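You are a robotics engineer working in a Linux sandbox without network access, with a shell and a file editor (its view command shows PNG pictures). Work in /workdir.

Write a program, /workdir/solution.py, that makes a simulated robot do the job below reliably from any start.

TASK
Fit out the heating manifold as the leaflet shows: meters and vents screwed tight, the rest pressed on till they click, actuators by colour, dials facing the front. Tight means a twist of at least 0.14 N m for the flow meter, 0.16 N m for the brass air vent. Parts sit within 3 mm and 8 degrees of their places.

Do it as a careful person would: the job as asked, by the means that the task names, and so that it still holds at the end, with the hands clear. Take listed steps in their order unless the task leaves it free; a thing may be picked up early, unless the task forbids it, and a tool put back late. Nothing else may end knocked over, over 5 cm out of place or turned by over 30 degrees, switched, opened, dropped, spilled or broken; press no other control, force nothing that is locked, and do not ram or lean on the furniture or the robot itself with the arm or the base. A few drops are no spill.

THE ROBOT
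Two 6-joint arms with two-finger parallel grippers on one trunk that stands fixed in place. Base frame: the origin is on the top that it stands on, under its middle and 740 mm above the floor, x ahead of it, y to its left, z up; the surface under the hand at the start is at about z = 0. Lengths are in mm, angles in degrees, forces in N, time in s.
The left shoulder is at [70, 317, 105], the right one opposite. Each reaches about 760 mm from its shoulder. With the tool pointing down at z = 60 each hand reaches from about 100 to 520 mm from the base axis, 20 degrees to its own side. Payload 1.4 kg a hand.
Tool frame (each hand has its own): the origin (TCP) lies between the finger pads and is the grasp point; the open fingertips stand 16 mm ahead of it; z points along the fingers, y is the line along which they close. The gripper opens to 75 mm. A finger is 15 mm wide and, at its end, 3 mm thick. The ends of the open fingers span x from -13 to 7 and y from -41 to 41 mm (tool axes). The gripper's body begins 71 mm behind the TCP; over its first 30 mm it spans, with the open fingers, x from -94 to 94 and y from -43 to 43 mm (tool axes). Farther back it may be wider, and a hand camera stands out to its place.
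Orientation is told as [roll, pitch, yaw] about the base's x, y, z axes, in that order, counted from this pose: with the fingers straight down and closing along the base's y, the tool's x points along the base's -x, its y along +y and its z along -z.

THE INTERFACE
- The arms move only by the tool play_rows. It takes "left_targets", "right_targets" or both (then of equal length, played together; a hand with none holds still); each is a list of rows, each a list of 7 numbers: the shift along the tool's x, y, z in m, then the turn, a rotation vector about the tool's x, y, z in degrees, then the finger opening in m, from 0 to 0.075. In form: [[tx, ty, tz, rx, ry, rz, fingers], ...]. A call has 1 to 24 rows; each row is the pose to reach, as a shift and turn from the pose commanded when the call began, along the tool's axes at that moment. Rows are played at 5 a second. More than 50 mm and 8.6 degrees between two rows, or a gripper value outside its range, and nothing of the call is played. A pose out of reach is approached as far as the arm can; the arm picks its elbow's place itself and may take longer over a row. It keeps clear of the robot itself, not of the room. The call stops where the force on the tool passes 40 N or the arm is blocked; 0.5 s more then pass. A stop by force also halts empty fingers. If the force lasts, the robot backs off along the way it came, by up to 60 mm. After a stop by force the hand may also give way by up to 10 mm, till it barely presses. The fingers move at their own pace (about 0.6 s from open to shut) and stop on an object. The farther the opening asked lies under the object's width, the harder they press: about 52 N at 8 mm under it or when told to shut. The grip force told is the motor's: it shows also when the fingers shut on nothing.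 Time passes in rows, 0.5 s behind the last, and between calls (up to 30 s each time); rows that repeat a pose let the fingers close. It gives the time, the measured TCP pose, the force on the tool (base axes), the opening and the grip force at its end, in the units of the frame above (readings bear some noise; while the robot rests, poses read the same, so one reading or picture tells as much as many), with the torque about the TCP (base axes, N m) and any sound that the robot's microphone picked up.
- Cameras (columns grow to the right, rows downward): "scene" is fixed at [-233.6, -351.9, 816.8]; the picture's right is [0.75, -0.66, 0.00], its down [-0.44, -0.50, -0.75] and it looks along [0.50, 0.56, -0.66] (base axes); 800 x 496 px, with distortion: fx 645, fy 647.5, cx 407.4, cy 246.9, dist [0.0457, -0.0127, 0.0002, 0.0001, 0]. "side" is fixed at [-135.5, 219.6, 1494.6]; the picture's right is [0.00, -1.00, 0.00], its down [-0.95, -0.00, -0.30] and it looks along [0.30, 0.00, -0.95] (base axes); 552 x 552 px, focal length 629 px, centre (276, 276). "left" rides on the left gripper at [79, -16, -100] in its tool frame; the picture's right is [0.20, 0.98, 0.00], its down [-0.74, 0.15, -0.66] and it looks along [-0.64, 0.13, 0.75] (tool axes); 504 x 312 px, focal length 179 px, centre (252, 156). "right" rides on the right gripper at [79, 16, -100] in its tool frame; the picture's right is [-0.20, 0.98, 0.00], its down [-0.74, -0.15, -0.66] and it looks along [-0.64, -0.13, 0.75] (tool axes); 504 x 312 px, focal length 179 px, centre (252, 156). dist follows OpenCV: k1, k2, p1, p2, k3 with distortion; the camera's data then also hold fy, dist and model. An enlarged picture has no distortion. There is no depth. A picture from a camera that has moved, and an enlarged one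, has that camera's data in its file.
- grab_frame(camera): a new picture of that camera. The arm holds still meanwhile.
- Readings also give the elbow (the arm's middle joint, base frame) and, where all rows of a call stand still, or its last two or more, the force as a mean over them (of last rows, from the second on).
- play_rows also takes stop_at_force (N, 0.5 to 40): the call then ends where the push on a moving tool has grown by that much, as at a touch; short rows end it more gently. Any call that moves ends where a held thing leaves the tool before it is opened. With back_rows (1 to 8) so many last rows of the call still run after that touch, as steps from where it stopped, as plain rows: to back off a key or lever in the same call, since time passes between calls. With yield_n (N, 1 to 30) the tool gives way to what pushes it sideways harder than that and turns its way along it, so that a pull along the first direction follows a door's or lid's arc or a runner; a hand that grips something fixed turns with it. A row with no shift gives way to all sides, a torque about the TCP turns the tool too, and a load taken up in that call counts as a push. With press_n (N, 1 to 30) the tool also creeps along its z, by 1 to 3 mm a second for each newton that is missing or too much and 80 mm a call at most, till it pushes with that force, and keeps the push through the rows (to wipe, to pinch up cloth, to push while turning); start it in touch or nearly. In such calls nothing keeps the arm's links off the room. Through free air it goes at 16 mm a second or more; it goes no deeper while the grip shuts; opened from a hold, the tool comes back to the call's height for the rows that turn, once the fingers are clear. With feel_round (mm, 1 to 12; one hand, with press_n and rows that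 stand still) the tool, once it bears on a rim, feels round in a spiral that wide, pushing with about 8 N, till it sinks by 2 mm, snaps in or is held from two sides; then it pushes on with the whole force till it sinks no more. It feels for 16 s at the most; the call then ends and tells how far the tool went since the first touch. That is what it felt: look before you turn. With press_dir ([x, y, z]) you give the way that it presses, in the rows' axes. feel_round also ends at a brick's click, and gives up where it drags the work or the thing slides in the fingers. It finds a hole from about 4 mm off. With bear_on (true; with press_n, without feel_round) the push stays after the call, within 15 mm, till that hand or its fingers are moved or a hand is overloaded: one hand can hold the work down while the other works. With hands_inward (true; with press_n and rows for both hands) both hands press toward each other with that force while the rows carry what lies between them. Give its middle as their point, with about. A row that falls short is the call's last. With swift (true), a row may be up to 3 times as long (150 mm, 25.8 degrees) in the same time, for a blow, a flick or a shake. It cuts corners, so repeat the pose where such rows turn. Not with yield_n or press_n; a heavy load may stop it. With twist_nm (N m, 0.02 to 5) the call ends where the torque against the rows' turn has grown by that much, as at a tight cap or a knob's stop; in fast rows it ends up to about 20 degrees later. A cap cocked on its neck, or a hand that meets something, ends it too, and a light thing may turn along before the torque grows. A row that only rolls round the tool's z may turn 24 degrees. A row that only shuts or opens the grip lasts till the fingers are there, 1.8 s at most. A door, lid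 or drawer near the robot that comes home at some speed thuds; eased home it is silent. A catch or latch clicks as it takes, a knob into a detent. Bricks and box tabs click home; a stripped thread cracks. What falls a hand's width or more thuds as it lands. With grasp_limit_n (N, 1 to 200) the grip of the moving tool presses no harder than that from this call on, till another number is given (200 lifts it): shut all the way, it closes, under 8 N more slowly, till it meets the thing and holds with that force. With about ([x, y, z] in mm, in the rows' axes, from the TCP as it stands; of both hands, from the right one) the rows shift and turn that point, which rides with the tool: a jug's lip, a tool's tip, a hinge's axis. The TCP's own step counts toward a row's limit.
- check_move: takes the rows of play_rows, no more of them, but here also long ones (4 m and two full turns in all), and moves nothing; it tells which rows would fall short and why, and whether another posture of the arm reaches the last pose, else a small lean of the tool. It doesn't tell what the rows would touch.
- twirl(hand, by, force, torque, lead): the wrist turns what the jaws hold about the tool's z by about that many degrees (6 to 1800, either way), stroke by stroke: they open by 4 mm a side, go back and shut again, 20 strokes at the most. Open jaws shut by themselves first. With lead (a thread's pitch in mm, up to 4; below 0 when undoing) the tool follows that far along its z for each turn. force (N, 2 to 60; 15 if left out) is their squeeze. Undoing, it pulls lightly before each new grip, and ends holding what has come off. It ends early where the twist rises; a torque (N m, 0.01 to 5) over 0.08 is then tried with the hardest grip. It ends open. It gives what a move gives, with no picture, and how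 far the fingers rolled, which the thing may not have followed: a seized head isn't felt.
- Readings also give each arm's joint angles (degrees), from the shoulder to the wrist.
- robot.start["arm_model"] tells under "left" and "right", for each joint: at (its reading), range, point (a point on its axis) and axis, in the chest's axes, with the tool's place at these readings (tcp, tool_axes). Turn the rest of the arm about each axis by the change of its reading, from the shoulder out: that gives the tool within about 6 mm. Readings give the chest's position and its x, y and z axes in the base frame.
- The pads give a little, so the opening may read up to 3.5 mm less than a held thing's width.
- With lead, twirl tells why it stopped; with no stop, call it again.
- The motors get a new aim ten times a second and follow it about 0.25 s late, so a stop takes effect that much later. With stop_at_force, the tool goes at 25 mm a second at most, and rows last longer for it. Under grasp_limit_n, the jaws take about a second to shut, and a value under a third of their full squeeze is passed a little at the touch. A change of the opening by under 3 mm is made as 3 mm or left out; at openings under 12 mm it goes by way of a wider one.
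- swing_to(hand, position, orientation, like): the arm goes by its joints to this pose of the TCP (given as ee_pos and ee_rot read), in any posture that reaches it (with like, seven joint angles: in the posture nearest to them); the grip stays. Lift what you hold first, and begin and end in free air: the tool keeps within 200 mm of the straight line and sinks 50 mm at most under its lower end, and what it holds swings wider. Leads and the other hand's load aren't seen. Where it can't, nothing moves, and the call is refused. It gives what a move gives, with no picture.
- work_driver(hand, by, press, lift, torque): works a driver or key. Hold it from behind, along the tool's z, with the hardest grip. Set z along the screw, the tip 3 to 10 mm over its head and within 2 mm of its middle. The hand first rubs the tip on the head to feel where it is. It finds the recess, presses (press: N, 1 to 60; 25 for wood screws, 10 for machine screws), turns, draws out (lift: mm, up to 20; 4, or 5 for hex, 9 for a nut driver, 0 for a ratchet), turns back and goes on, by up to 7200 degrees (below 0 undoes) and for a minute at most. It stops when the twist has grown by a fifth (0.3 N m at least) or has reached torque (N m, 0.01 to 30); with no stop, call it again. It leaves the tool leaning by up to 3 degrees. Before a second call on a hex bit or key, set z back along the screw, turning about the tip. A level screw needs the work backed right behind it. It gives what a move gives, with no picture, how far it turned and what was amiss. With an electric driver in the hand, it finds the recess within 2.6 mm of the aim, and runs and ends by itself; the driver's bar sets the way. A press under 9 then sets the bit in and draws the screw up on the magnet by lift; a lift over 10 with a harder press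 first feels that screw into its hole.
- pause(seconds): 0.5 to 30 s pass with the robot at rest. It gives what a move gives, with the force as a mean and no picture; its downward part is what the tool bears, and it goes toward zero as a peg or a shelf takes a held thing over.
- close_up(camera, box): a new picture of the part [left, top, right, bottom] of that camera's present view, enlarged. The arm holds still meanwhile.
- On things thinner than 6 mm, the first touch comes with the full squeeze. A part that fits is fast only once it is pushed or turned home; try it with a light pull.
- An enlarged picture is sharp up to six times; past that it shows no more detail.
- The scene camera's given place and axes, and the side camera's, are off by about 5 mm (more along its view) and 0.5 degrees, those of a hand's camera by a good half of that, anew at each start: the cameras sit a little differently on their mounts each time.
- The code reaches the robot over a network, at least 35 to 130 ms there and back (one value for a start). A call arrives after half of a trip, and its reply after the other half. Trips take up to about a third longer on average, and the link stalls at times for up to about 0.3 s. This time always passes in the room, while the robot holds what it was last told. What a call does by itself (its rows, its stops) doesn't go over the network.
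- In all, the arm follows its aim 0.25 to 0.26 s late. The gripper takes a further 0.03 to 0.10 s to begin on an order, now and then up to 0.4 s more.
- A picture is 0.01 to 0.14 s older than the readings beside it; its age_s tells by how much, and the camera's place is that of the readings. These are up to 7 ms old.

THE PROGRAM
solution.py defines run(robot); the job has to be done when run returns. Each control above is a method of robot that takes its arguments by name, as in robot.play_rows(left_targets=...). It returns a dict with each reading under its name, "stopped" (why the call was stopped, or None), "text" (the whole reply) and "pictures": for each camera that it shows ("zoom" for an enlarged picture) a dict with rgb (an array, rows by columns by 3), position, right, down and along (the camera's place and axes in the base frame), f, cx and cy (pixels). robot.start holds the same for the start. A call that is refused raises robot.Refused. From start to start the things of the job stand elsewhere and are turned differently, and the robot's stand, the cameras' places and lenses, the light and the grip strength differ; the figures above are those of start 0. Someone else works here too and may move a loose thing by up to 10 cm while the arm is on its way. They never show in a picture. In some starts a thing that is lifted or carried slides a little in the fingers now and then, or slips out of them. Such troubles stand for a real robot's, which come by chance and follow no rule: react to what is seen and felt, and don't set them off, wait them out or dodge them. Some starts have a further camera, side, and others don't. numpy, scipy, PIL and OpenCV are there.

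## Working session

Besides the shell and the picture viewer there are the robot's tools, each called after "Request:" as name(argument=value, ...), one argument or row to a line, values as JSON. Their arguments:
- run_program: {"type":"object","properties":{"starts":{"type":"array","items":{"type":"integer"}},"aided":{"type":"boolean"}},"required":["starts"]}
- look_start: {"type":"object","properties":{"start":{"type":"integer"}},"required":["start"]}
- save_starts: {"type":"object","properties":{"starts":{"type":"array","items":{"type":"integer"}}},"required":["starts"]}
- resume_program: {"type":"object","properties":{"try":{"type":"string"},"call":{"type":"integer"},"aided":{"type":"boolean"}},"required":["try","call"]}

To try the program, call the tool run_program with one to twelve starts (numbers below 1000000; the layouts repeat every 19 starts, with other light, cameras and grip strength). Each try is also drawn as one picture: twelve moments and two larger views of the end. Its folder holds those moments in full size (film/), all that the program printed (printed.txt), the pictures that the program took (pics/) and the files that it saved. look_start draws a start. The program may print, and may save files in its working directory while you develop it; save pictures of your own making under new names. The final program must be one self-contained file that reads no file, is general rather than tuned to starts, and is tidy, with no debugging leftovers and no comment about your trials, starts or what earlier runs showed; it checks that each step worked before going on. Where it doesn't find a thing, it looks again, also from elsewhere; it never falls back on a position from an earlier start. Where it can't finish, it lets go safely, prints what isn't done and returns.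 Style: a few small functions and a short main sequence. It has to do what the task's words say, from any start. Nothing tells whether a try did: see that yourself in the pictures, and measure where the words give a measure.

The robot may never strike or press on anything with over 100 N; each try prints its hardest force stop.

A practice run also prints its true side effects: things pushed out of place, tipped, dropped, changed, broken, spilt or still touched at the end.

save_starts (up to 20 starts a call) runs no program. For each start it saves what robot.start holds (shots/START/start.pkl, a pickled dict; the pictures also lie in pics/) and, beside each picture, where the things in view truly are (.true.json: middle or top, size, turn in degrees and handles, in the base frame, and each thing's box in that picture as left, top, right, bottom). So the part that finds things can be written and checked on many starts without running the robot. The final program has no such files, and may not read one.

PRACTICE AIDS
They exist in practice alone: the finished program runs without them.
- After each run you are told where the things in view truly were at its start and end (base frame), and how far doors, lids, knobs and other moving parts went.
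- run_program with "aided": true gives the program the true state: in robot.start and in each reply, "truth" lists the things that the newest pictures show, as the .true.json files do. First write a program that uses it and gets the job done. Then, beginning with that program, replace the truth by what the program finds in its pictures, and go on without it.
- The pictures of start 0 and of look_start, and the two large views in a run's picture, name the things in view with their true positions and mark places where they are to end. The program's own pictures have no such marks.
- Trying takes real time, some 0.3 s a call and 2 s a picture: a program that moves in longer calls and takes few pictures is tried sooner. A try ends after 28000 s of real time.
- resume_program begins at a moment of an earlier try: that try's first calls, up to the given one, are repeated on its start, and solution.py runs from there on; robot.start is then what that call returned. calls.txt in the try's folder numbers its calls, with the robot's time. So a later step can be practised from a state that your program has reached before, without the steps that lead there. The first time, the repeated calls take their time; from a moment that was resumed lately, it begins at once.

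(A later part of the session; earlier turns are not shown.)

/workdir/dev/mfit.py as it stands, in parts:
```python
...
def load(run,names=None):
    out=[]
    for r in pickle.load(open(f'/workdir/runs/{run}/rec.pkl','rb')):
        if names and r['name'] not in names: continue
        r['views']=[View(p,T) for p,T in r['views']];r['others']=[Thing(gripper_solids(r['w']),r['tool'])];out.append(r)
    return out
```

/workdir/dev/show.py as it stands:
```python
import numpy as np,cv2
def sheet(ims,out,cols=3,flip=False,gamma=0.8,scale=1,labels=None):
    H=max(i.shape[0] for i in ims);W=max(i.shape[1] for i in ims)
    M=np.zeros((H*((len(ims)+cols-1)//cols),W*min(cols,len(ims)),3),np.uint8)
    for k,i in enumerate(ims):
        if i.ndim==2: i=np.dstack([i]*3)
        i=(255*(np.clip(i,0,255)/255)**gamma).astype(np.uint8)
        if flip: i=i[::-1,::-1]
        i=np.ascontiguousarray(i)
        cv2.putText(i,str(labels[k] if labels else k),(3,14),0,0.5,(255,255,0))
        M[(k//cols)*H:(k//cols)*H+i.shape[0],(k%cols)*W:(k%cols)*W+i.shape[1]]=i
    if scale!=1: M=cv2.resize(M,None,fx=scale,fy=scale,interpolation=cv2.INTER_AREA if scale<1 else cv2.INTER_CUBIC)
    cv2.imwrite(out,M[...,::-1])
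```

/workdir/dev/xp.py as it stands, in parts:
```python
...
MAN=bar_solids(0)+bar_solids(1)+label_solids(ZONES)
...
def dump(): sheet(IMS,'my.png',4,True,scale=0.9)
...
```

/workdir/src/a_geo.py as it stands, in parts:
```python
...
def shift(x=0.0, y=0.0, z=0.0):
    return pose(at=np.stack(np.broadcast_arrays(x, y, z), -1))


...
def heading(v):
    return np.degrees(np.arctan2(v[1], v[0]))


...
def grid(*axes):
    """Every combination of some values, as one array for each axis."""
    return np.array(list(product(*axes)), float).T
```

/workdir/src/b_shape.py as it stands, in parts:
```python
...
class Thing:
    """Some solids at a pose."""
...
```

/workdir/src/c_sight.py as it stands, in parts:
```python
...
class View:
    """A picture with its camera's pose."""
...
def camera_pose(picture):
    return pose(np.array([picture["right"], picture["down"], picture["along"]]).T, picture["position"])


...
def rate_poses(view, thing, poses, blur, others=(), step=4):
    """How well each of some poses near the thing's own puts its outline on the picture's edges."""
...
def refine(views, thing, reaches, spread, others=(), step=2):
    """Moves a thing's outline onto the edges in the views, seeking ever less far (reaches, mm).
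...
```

View /workdir/tmp/scenes1.png

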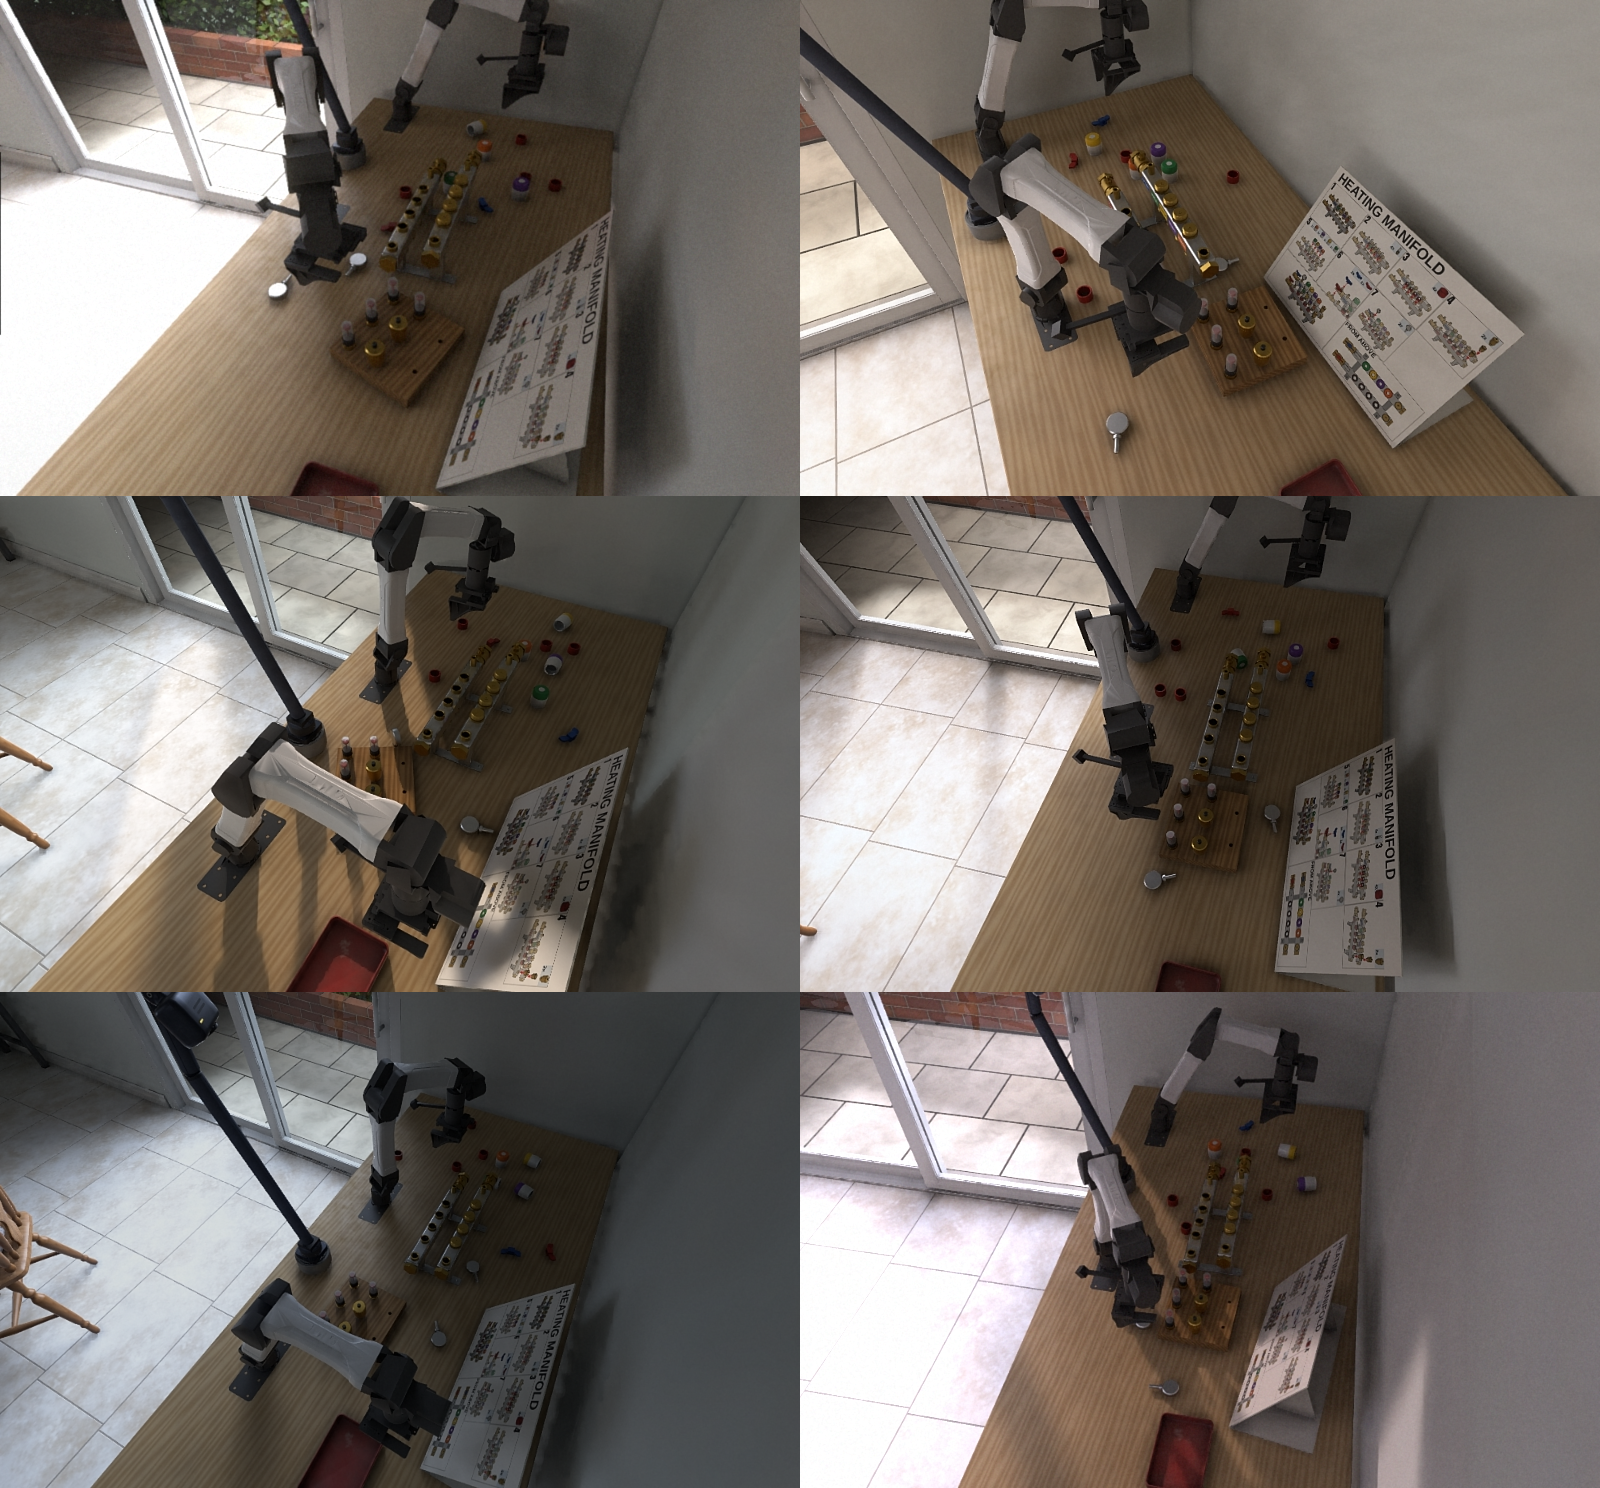

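View /workdir/tmp/scenes2.png

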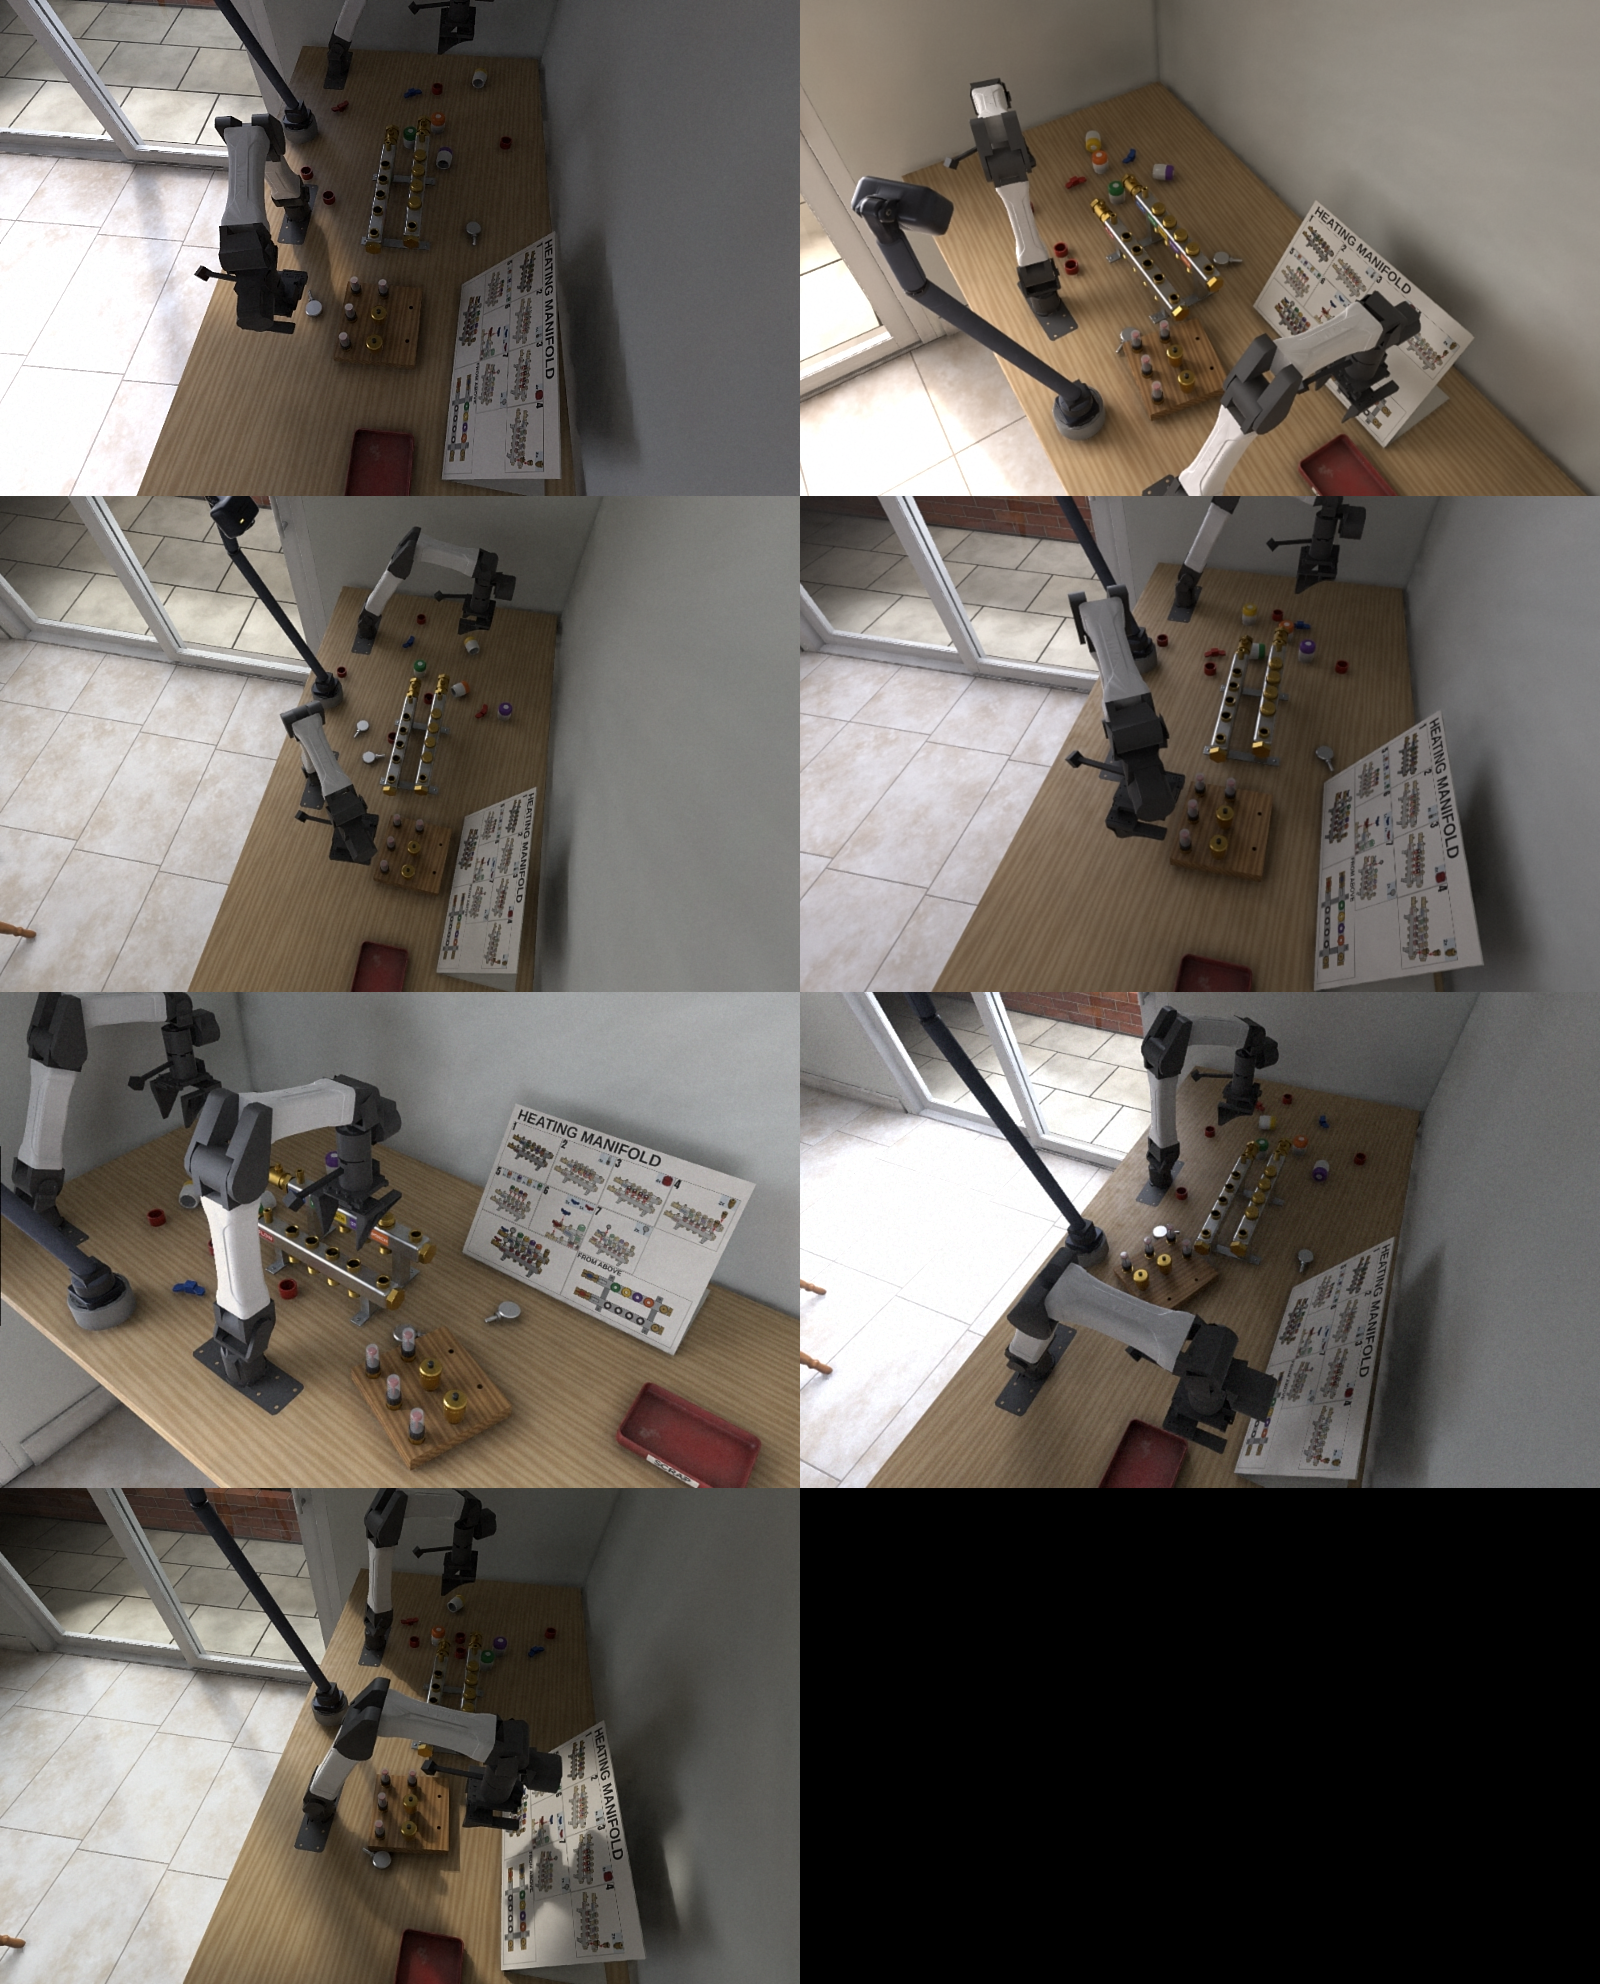

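```bash
cd /workdir; cat > tmp/sc.py <<'E'
import sys,json,glob;sys.path.insert(0,'/workdir/dev')
from xp import *
def sceneview(s):
    p=pickle.load(open(f'shots/{s}/start.pkl','rb'))['pictures']['scene']
    if 'dist' in p:
        K=np.array([[p['f'],0,p['cx']],[0,p.get('fy',p['f']),p['cy']],[0,0,1]]);K2=K.copy();K2[1,1]=p['f']
        p=dict(p,rgb=cv2.undistort(p['rgb'],K,np.array(p['dist']),None,K2))
    return View(p,camera_pose(p))
def truths(s):
    th={}
    for f in glob.glob(f'shots/{s}/pics/*.true.json'):
        for t in json.load(open(f))['things']: th[(t['name'],tuple(t['centre']))]=t
    return list(th.values())
if __name__=='__main__':
  out={};ims=[]
  for s in range(19):
    v=sceneview(s);best=[]
    for y0 in range(-300,301,150):
        man=Thing(MAN,shift(290,y0));x,y,w=grid(range(240,345,5),range(y0-75,y0+75,5),range(-12,13,3));P=shift(x,y)@rz(w)
        sc=rate_poses(v,man,P,1.5,step=6);best.append((sc.max(),P[sc.argmax()]))
    sc,T=max(best,key=lambda b:b[0]);man.T=T
    T,_,sup=refine([v],man,[6,4,3],[10,10,.5,.05,.05,3]);out[s]=T
    print(s,round(sc,2),round(sup,2),T[:2,3],round(heading(T[:3,0]),1))
  pickle.dump(out,open('tmp/mans.pkl','wb'))
E
python3 tmp/sc.py
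```

```text
0 0.62 0.88 [282.2 246.5] 0.6
1 0.71 0.9 [274.7 344. ] 0.3
2 0.73 0.95 [294.1 240.1] 0.2
3 0.28 0.41 [ 291.6 -169. ] 0.3
4 0.42 0.67 [304.2 -33.2] -0.1
5 0.2 0.36 [278.6 235.2] 0.1
6 0.63 0.93 [ 287.7 -261.7] 0.0
7 0.4 0.62 [ 280.5 -265.2] 0.2
8 0.72 0.93 [285.4 230. ] -0.1
9 0.72 0.98 [ 280.7 -265. ] 0.2
10 0.71 0.92 [284.6 225.3] -0.1
11 0.64 0.9 [ 264.9 -156.9] 0.3
12 0.68 0.97 [ 287.3 -270.5] 0.3
13 0.59 0.84 [279.1 230.3] -0.4
14 0.65 0.91 [ 291.6 -178.9] 0.7
15 0.7 0.88 [ 284.2 -173.4] 0.4
16 0.45 0.66 [ 281.1 -267.2] -0.2
17 0.67 0.9 [282.1 239.6] 0.2
18 0.42 0.6 [298.8  45.2] 0.0
```

```bash
cd /workdir && ls -la . src dev tmp && wc -l src/*.py dev/*.py && cat src/a_geo.py src/b_shape.py
```

```text
.:
total 40
drwxr-xr-x  9 agent agent 4096 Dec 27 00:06 .
drwxr-xr-x 22 root  root  4096 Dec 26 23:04 ..
drwxr-xr-x  3 agent agent 4096 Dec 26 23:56 dev
drwxr-xr-x  2 agent agent 4096 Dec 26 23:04 pics
drwxr-xr-x 35 agent agent 4096 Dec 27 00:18 runs
drwxr-xr-x 21 agent agent 4096 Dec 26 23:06 shots
-rw-r--r--  1 agent agent  793 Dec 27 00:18 solution.py
drwxr-xr-x  3 agent agent 4096 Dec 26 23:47 src
drwxr-xr-x  3 agent agent 4096 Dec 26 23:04 start0
drwxr-xr-x  2 agent agent 4096 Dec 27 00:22 tmp

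dev:
total 56
drwxr-xr-x 3 agent agent 4096 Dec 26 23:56 .
drwxr-xr-x 9 agent agent 4096 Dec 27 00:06 ..
drwxr-xr-x 2 agent agent 4096 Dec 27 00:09 __pycache__
-rw-r--r-- 1 agent agent 3486 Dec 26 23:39 fitmodel.py
-rw-r--r-- 1 agent agent 1930 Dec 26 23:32 gen_poses.py
-rw-r--r-- 1 agent agent 1964 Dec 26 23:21 kin.py
-rw-r--r-- 1 agent agent 2482 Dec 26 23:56 mfit.py
-rw-r--r-- 1 agent agent  633 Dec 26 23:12 mont.py
-rw-r--r-- 1 agent agent 2904 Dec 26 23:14 mot.py
-rw-r--r-- 1 agent agent 7502 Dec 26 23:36 shape.py
-rw-r--r-- 1 agent agent  747 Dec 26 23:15 show.py
-rw-r--r-- 1 agent agent 7511 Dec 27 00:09 xp.py

src:
total 48
drwxr-xr-x 3 agent agent 4096 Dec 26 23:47 .
drwxr-xr-x 9 agent agent 4096 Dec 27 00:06 ..
drwxr-xr-x 2 agent agent 4096 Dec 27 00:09 __pycache__
-rw-r--r-- 1 agent agent 2026 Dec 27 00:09 a_geo.py
-rw-r--r-- 1 agent agent 8465 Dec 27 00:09 b_shape.py
-rw-r--r-- 1 agent agent 8766 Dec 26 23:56 c_sight.py
-rw-r--r-- 1 agent agent 7442 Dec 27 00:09 d_arm.py

tmp:
total 37352
drwxr-xr-x 2 agent agent     4096 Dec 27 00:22 .
drwxr-xr-x 9 agent agent     4096 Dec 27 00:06 ..
-rw-r--r-- 1 agent agent   194005 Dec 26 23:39 008_start0.pkl
-rw-r--r-- 1 agent agent   193769 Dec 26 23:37 008_start19.pkl
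-rw-r--r-- 1 agent agent      440 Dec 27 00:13 G.pkl
-rw-r--r-- 1 agent agent  1722703 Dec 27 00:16 a.png
-rw-r--r-- 1 agent agent  2557166 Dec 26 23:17 b.png
-rw-r--r-- 1 agent agent     2219 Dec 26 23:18 ba0.py
-rw-r--r-- 1 agent agent     2221 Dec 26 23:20 ba1.pkl
-rw-r--r-- 1 agent agent     2918 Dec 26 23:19 ba1.py
-rw-r--r-- 1 agent agent    12461 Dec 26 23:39 ba2.pkl
-rw-r--r-- 1 agent agent      915 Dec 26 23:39 ba2.py
-rw-r--r-- 1 agent agent    34741 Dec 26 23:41 ba3.pkl
-rw-r--r-- 1 agent agent     1588 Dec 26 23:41 ba3.py
-rw-r--r-- 1 agent agent     1967 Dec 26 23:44 ba4.py
-rw-r--r-- 1 agent agent     1595 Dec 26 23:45 ba5.pkl
-rw-r--r-- 1 agent agent     1645 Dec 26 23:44 ba5.py
-rw-r--r-- 1 agent agent     1018 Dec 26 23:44 cal0.pkl
-rw-r--r-- 1 agent agent     1082 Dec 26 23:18 cams0.pkl
-rw-r--r-- 1 agent agent      485 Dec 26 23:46 err0.pkl
-rw-r--r-- 1 agent agent      614 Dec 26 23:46 err0.py
-rw-r--r-- 1 agent agent      989 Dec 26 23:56 fd.py
-rw-r--r-- 1 agent agent      692 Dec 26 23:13 g1.py
-rw-r--r-- 1 agent agent      718 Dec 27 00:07 g2.py
-rw-r--r-- 1 agent agent      869 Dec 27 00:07 g3.py
-rw-r--r-- 1 agent agent 14191698 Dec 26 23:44 g4.pkl
-rw-r--r-- 1 agent agent     1101 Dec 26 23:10 k0.py
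-rw-r--r-- 1 agent agent     1268 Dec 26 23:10 k1.py
-rw-r--r-- 1 agent agent     2313 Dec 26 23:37 kfit.py
-rw-r--r-- 1 agent agent     1847 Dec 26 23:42 kfit2.py
-rw-r--r-- 1 agent agent      558 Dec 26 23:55 l.py
-rw-r--r-- 1 agent agent     3200 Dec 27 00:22 mans.pkl
-rw-r--r-- 1 agent agent     2491 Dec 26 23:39 parts.py
-rw-r--r-- 1 agent agent     5605 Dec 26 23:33 poses.pkl
-rw-r--r-- 1 agent agent     1150 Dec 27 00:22 sc.py
-rw-r--r-- 1 agent agent  3359513 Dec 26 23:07 scenes0.png
-rw-r--r-- 1 agent agent  3231597 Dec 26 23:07 scenes1.png
-rw-r--r-- 1 agent agent  3871558 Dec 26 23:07 scenes2.png
-rw-r--r-- 1 agent agent  4189705 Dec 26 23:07 sides0.png
-rw-r--r-- 1 agent agent  4528407 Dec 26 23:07 sides1.png
-rw-r--r-- 1 agent agent      464 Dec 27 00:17 t1.py
-rw-r--r-- 1 agent agent     1695 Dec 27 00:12 t2.py
-rw-r--r-- 1 agent agent      657 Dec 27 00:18 t3.py
-rw-r--r-- 1 agent agent     1533 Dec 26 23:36 trk.py
   68 src/a_geo.py
  169 src/b_shape.py
  169 src/c_sight.py
  147 src/d_arm.py
   59 dev/fitmodel.py
   35 dev/gen_poses.py
   45 dev/kin.py
   40 dev/mfit.py
   13 dev/mont.py
   59 dev/mot.py
  132 dev/shape.py
   13 dev/show.py
  132 dev/xp.py
 1081 total
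"""Fits out the heating manifold: flow meters, collars, vents, actuators, handles and dials.

Lengths are in mm and angles in degrees. A pose is a 4 x 4 matrix in the base frame. Every part has
its origin at its foot and its z along the way it is put on.
"""
from functools import partial
from itertools import product

import cv2
import numpy as np
from numpy.linalg import inv, norm
from scipy.optimize import least_squares
from scipy.spatial import ConvexHull
from scipy.spatial.transform import Rotation

# ---------------------------------------------------------------- geometry

UP = np.array([0, 0, 1.0])


def pose(turn=np.eye(3), at=(0, 0, 0)):
    T = np.zeros(np.broadcast_shapes(np.shape(turn)[:-2], np.shape(at)[:-1]) + (4, 4))
    T[..., :3, :3], T[..., :3, 3], T[..., 3, 3] = turn, at, 1
    return T


def shift(x=0.0, y=0.0, z=0.0):
    return pose(at=np.stack(np.broadcast_arrays(x, y, z), -1))


def rotation(axis, angle):
    T, i, j = np.tile(np.eye(4), np.shape(angle) + (1, 1)), (axis + 1) % 3, (axis + 2) % 3
    c, s = np.cos(np.radians(angle)), np.sin(np.radians(angle))
    T[..., i, i], T[..., i, j], T[..., j, i], T[..., j, j] = c, -s, s, c
    return T


rx, ry, rz = (partial(rotation, axis) for axis in range(3))


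def from_twist(twist):
    return pose(Rotation.from_rotvec(twist[3:], degrees=True).as_matrix(), twist[:3])


def to_twist(T):
    return np.r_[T[:3, 3], Rotation.from_matrix(T[:3, :3]).as_rotvec(degrees=True)]


def apply(T, points):
    turned = np.asarray(points, float) @ np.swapaxes(T[..., :3, :3], -1, -2)
    return turned + (T[..., None, :3, 3] if np.ndim(points) > 1 else T[..., :3, 3])


def unit(v):
    return v / np.maximum(norm(v, axis=-1, keepdims=True), 1e-9)


def heading(v):
    return np.degrees(np.arctan2(v[1], v[0]))


def angle_between(a, b):
    return np.degrees(np.arccos(np.clip(unit(a) @ unit(b), -1, 1)))


def grid(*axes):
    """Every combination of some values, as one array for each axis."""
    return np.array(list(product(*axes)), float).T
from a_geo import *
# ---------------------------------------------------------------- shapes

PAINTS = dict(
    brass=(150, 110, 35), steel=(150, 150, 150), mirror=(150, 150, 150), white=(190, 190, 190), shade=(110, 110, 110),
    dark=(50, 50, 52), black=(20, 18, 15), red=(140, 35, 35), hollow=(60, 14, 14), blue=(25, 55, 130),
    green=(35, 110, 55), yellow=(200, 160, 15), purple=(85, 45, 125), orange=(200, 95, 25),
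    finger=(55, 55, 55), table=(135, 118, 100))
ZONES = ("green", "yellow", "purple", "orange")


class Solid:
    """The convex hull of some points, in one paint."""

    def __init__(self, paint, points):
        self.paint, self.points = paint, np.asarray(points, float)
        hull = ConvexHull(self.points)
        self.planes = hull.equations[np.unique(hull.equations.round(4), axis=0, return_index=True)[1]]
        self.low, self.high = self.points.min(0), self.points.max(0)
        self.middle = (self.low + self.high) / 2
        self.radius = norm(self.points - self.middle, axis=1).max()
        face, side = np.nonzero(hull.neighbors > np.arange(len(hull.neighbors))[:, None])
        faces = hull.equations[face], hull.equations[hull.neighbors[face, side]]
        bent = (faces[0][:, :3] * faces[1][:, :3]).sum(1) < 0.99999
        self.edge_faces = [f[bent] for f in faces]
        self.edge_ends = [hull.simplices[face, (side + k) % 3][bent] for k in (1, 2)]


class Thing:
    """Some solids at a pose."""

    def __init__(self, solids, T=None):
        self.solids, self.T = solids, T
        self.points = np.vstack([s.points for s in solids])
        self.middle = (self.points.min(0) + self.points.max(0)) / 2
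        self.radius = norm(self.points - self.middle, axis=1).max()

    def centre(self):
        return apply(self.T, self.middle)

    def corners(self):
        return apply(self.T, self.points)


def clearance(things, balls, most=15.0):
    """How far each ball (x, y, z, radius) keeps from the things."""
    flat = balls.reshape(-1, 4)
    gaps = np.full(len(flat), most)
    for thing in things:
        near = np.nonzero(norm(flat[:, :3] - thing.centre(), axis=1) - flat[:, 3] < thing.radius + most)[0]
        if len(near):
            local, reach = apply(inv(thing.T), flat[near, :3]), flat[near, 3:] + most
            low, high = local - reach, local + reach
            for solid in thing.solids:
                k = np.nonzero(((high > solid.low) & (low < solid.high)).all(1))[0]
                if len(k):
                    gap = (local[k] @ solid.planes[:, :3].T + solid.planes[:, 3]).max(1) - flat[near[k], 3]
                    gaps[near[k]] = np.minimum(gaps[near[k]], gap)
    return gaps.reshape(balls.shape[:-1])


def balls_at(T, balls):
    points = apply(T, balls[:, :3])
    return np.concatenate([points, np.broadcast_to(balls[:, 3:], points[..., :1].shape)], -1)


def box(x, y, z):
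    return np.array(list(product(x, y, z)), float)


def lathe(profile, at=np.eye(4), sides=32):
    """The points of a profile of (radius, height) turned about z."""
    a = np.arange(sides) * 2 * np.pi / sides
    return apply(at, np.vstack([np.c_[r * np.cos(a), r * np.sin(a), np.full(sides, z)] for r, z in profile]))


def disc(radius, z, at=np.eye(4)):
    return lathe([(radius, z - 0.02), (radius, z + 0.02)], at)


BARS = (shift(), shift(89.7, 0, 40.2))
PORTS = (75, 25, -25, -75)
VENT_Y, DIAL_Y, VALVE_Y = -141, 136.8, 196.7


def bar_solids(rear):
    bar, along = BARS[rear], BARS[rear] @ shift(z=64.3) @ rx(-90) @ rz(30)
    solids = [Solid("steel", apply(bar, np.r_[box((-19.1, 19.1), (-157, 157), (48, 80.2)),
                                              box((-16, 16), (-157, 157), (45, 83.2))]))]
    holes = [(VENT_Y, 11.7, 93.6, 7.6), (DIAL_Y, 7.4, 108.8, 3.4)]
    for y in PORTS:
        if rear:
            solids += [Solid("brass", lathe([(14.5, 88), (14.5, 100), (13.5, 101)], bar @ shift(y=y))),
                       Solid("brass", lathe([(18, 83), (18, 88.6)], bar @ shift(y=y), 6))]
        else:
            holes.append((y, 12.5, 93.5, 9.5))
    for y, radius, top, bore in holes:
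        solids += [Solid("brass", lathe([(radius, 83), (radius, top - 0.6), (radius - 0.6, top)], bar @ shift(y=y))),
                   Solid("black", disc(bore, top, bar @ shift(y=y)))]
    for radius, start, end, sides in ((20.1, 159.7, 172.4, 6), (20.1, 221.3, 232.4, 6), (20.3, -172.5, -161, 6),
                                      (17.6, 183, 210.6, 32), (14.3, 172, 222, 32)):
        solids.append(Solid("brass", lathe([(radius, start), (radius, end)], along, sides)))
    for y in (-108, 108):
        solids += [Solid("steel", apply(bar, box((-16, 16), (y - 8, y + 8), (-bar[2, 3], 46)))),
                   Solid("steel", apply(bar, box((-45, 45), (y - 13, y + 13), (-bar[2, 3], 6 - bar[2, 3]))))]
    solids.append(Solid("steel", apply(bar, box((-10, 10), (-85, 85), (19, 46)))))
    return solids + [Solid("brass", lathe([(7.6, 64), (7.6, 90.7)], bar @ shift(y=VALVE_Y))),
                     Solid("brass", box((-3.2, 3.2), (-3.2, 3.2), (90, 100.7)) + apply(bar, (0, VALVE_Y, 0))),
                     Solid("blue" if rear else "red", apply(bar, box((-19.15, -19), (109, 153), (57, 73.3))))]


def label_solids(colours):
    return [Solid(colour, apply(BARS[1], box((-19.15, -19), (y - 20.2, y + 20.2), (54.2, 76.1))))
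            for y, colour in zip(PORTS, colours)]


def part_solids(kind, colour=None):
    if kind == "meter":
        shapes = [("brass", lathe([(9.3, 0), (9.3, 10)])), ("brass", lathe([(12.5, 10), (12.5, 11.5)])),
                  ("brass", lathe([(12, 11), (12, 20.8)])), ("dark", lathe([(11.1, 20.8), (11.1, 34.5)])),
                  ("white", lathe([(9.7, 34.5), (9.7, 67.3), (7.7, 70)]))]
    elif kind == "vent":
        shapes = [("brass", lathe([(7.5, 0), (7.5, 9)])), ("brass", lathe([(10.7, 9), (10.7, 17)])),
                  ("brass", lathe([(11.3, 16.3), (15.3, 19.3), (15.3, 46)])),
                  ("brass", lathe([(17, 45.4), (17, 51), (15, 55.5)])),
                  ("dark", lathe([(4.1, 55.5), (4.1, 64), (3.1, 65)]))]
    elif kind == "collar":
        shapes = [("red", lathe([(15.9, 0), (16.5, 0.6), (16.5, 21.4), (15.9, 22)])),
                  ("hollow", disc(13.3, 0)), ("hollow", disc(13.3, 22))]
    elif kind == "actuator":
        shapes = [("white", lathe([(19.3, 0), (19.6, 10)])), ("white", lathe([(20, 9), (21, 10), (21, 33.7)])),
                  (colour, lathe([(21, 33.7), (21, 46.3), (17.7, 51.5)])),
                  ("white", lathe([(8.1, 51.5), (8.1, 52)])), ("shade", disc(15.3, 0))]
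    elif kind == "handle":
        wing = np.array([(x, y, z) for x, z in ((9, 4), (9, 15.1), (26.4, 7.3), (30, 13), (28.5, 23), (20, 23))
                         for y in (-3.4, 3.4)])
        shapes = [(colour, box((-9, 9), (-9, 9), (0, 16))), (colour, wing), (colour, wing * (-1, 1, 1))]
    else:
        back = shift(z=51) @ ry(90)
        shapes = [("mirror", points) for points in (
            lathe([(20, -7.3), (20, 4.5)], back), disc(20, 4.5, back), disc(18, 7, back),
            lathe([(2.9, 0), (3.9, 1.5), (3.9, 24.3)]), lathe([(7.2, 24.3), (7.2, 29)]), lathe([(3.5, 29), (3.5, 32)]))]
    return [Solid(*shape) for shape in shapes]


def gripper_solids(opening):
    solids = [Solid("finger", box((-96, 4), (-48, 48), (-80, -50)))]
    for side in (-1, 1):
        blade = [(x, side * (opening / 2 + t), z) for x, z, thick in
                 ((7, 16, 3), (-8, 16, 3), (8, -48, 27), (-50, -30, 20), (-50, -48, 27)) for t in (0, thick)]
        solids += [Solid("finger", blade),
                   Solid("finger", box((-96, 8), (side * opening / 2, side * (opening / 2 + 27)), (-60, -36)))]
    return solids


FINGER = ((14.5, -5, 3), (10, -9, 5), (5, -13, 7), (0, -17, 9), (-6, -23, 11), (-13, -32, 14), (-22, -46, 18),
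          (-33, -72, 22), (-44, -92, 27), (-58, -92, 27))
HAND = np.array([(x, y, -62, 16) for x in (-84, -58, -32, -7) for y in (-36, -12, 12, 36)]
                + [(-44, 0, z, 33) for z in (-95, -120, -145, -170)] + [(x, 0, -100, 14) for x in (0, 18, 36, 54)], float)


def finger_balls(opening):
    """Balls that fill the fingers; FINGER lists height, rear edge and thickness."""
    balls = []
    for (z, rear, thick), side in product(FINGER, (-1, 1)):
        r = thick / 2
        for x in np.linspace(7 - r, min(rear + r, 7 - r), int((7 - rear) / (r + 1)) + 1):
            balls.append((x, side * (opening / 2 + r), z, r))
    return np.array(balls)
```

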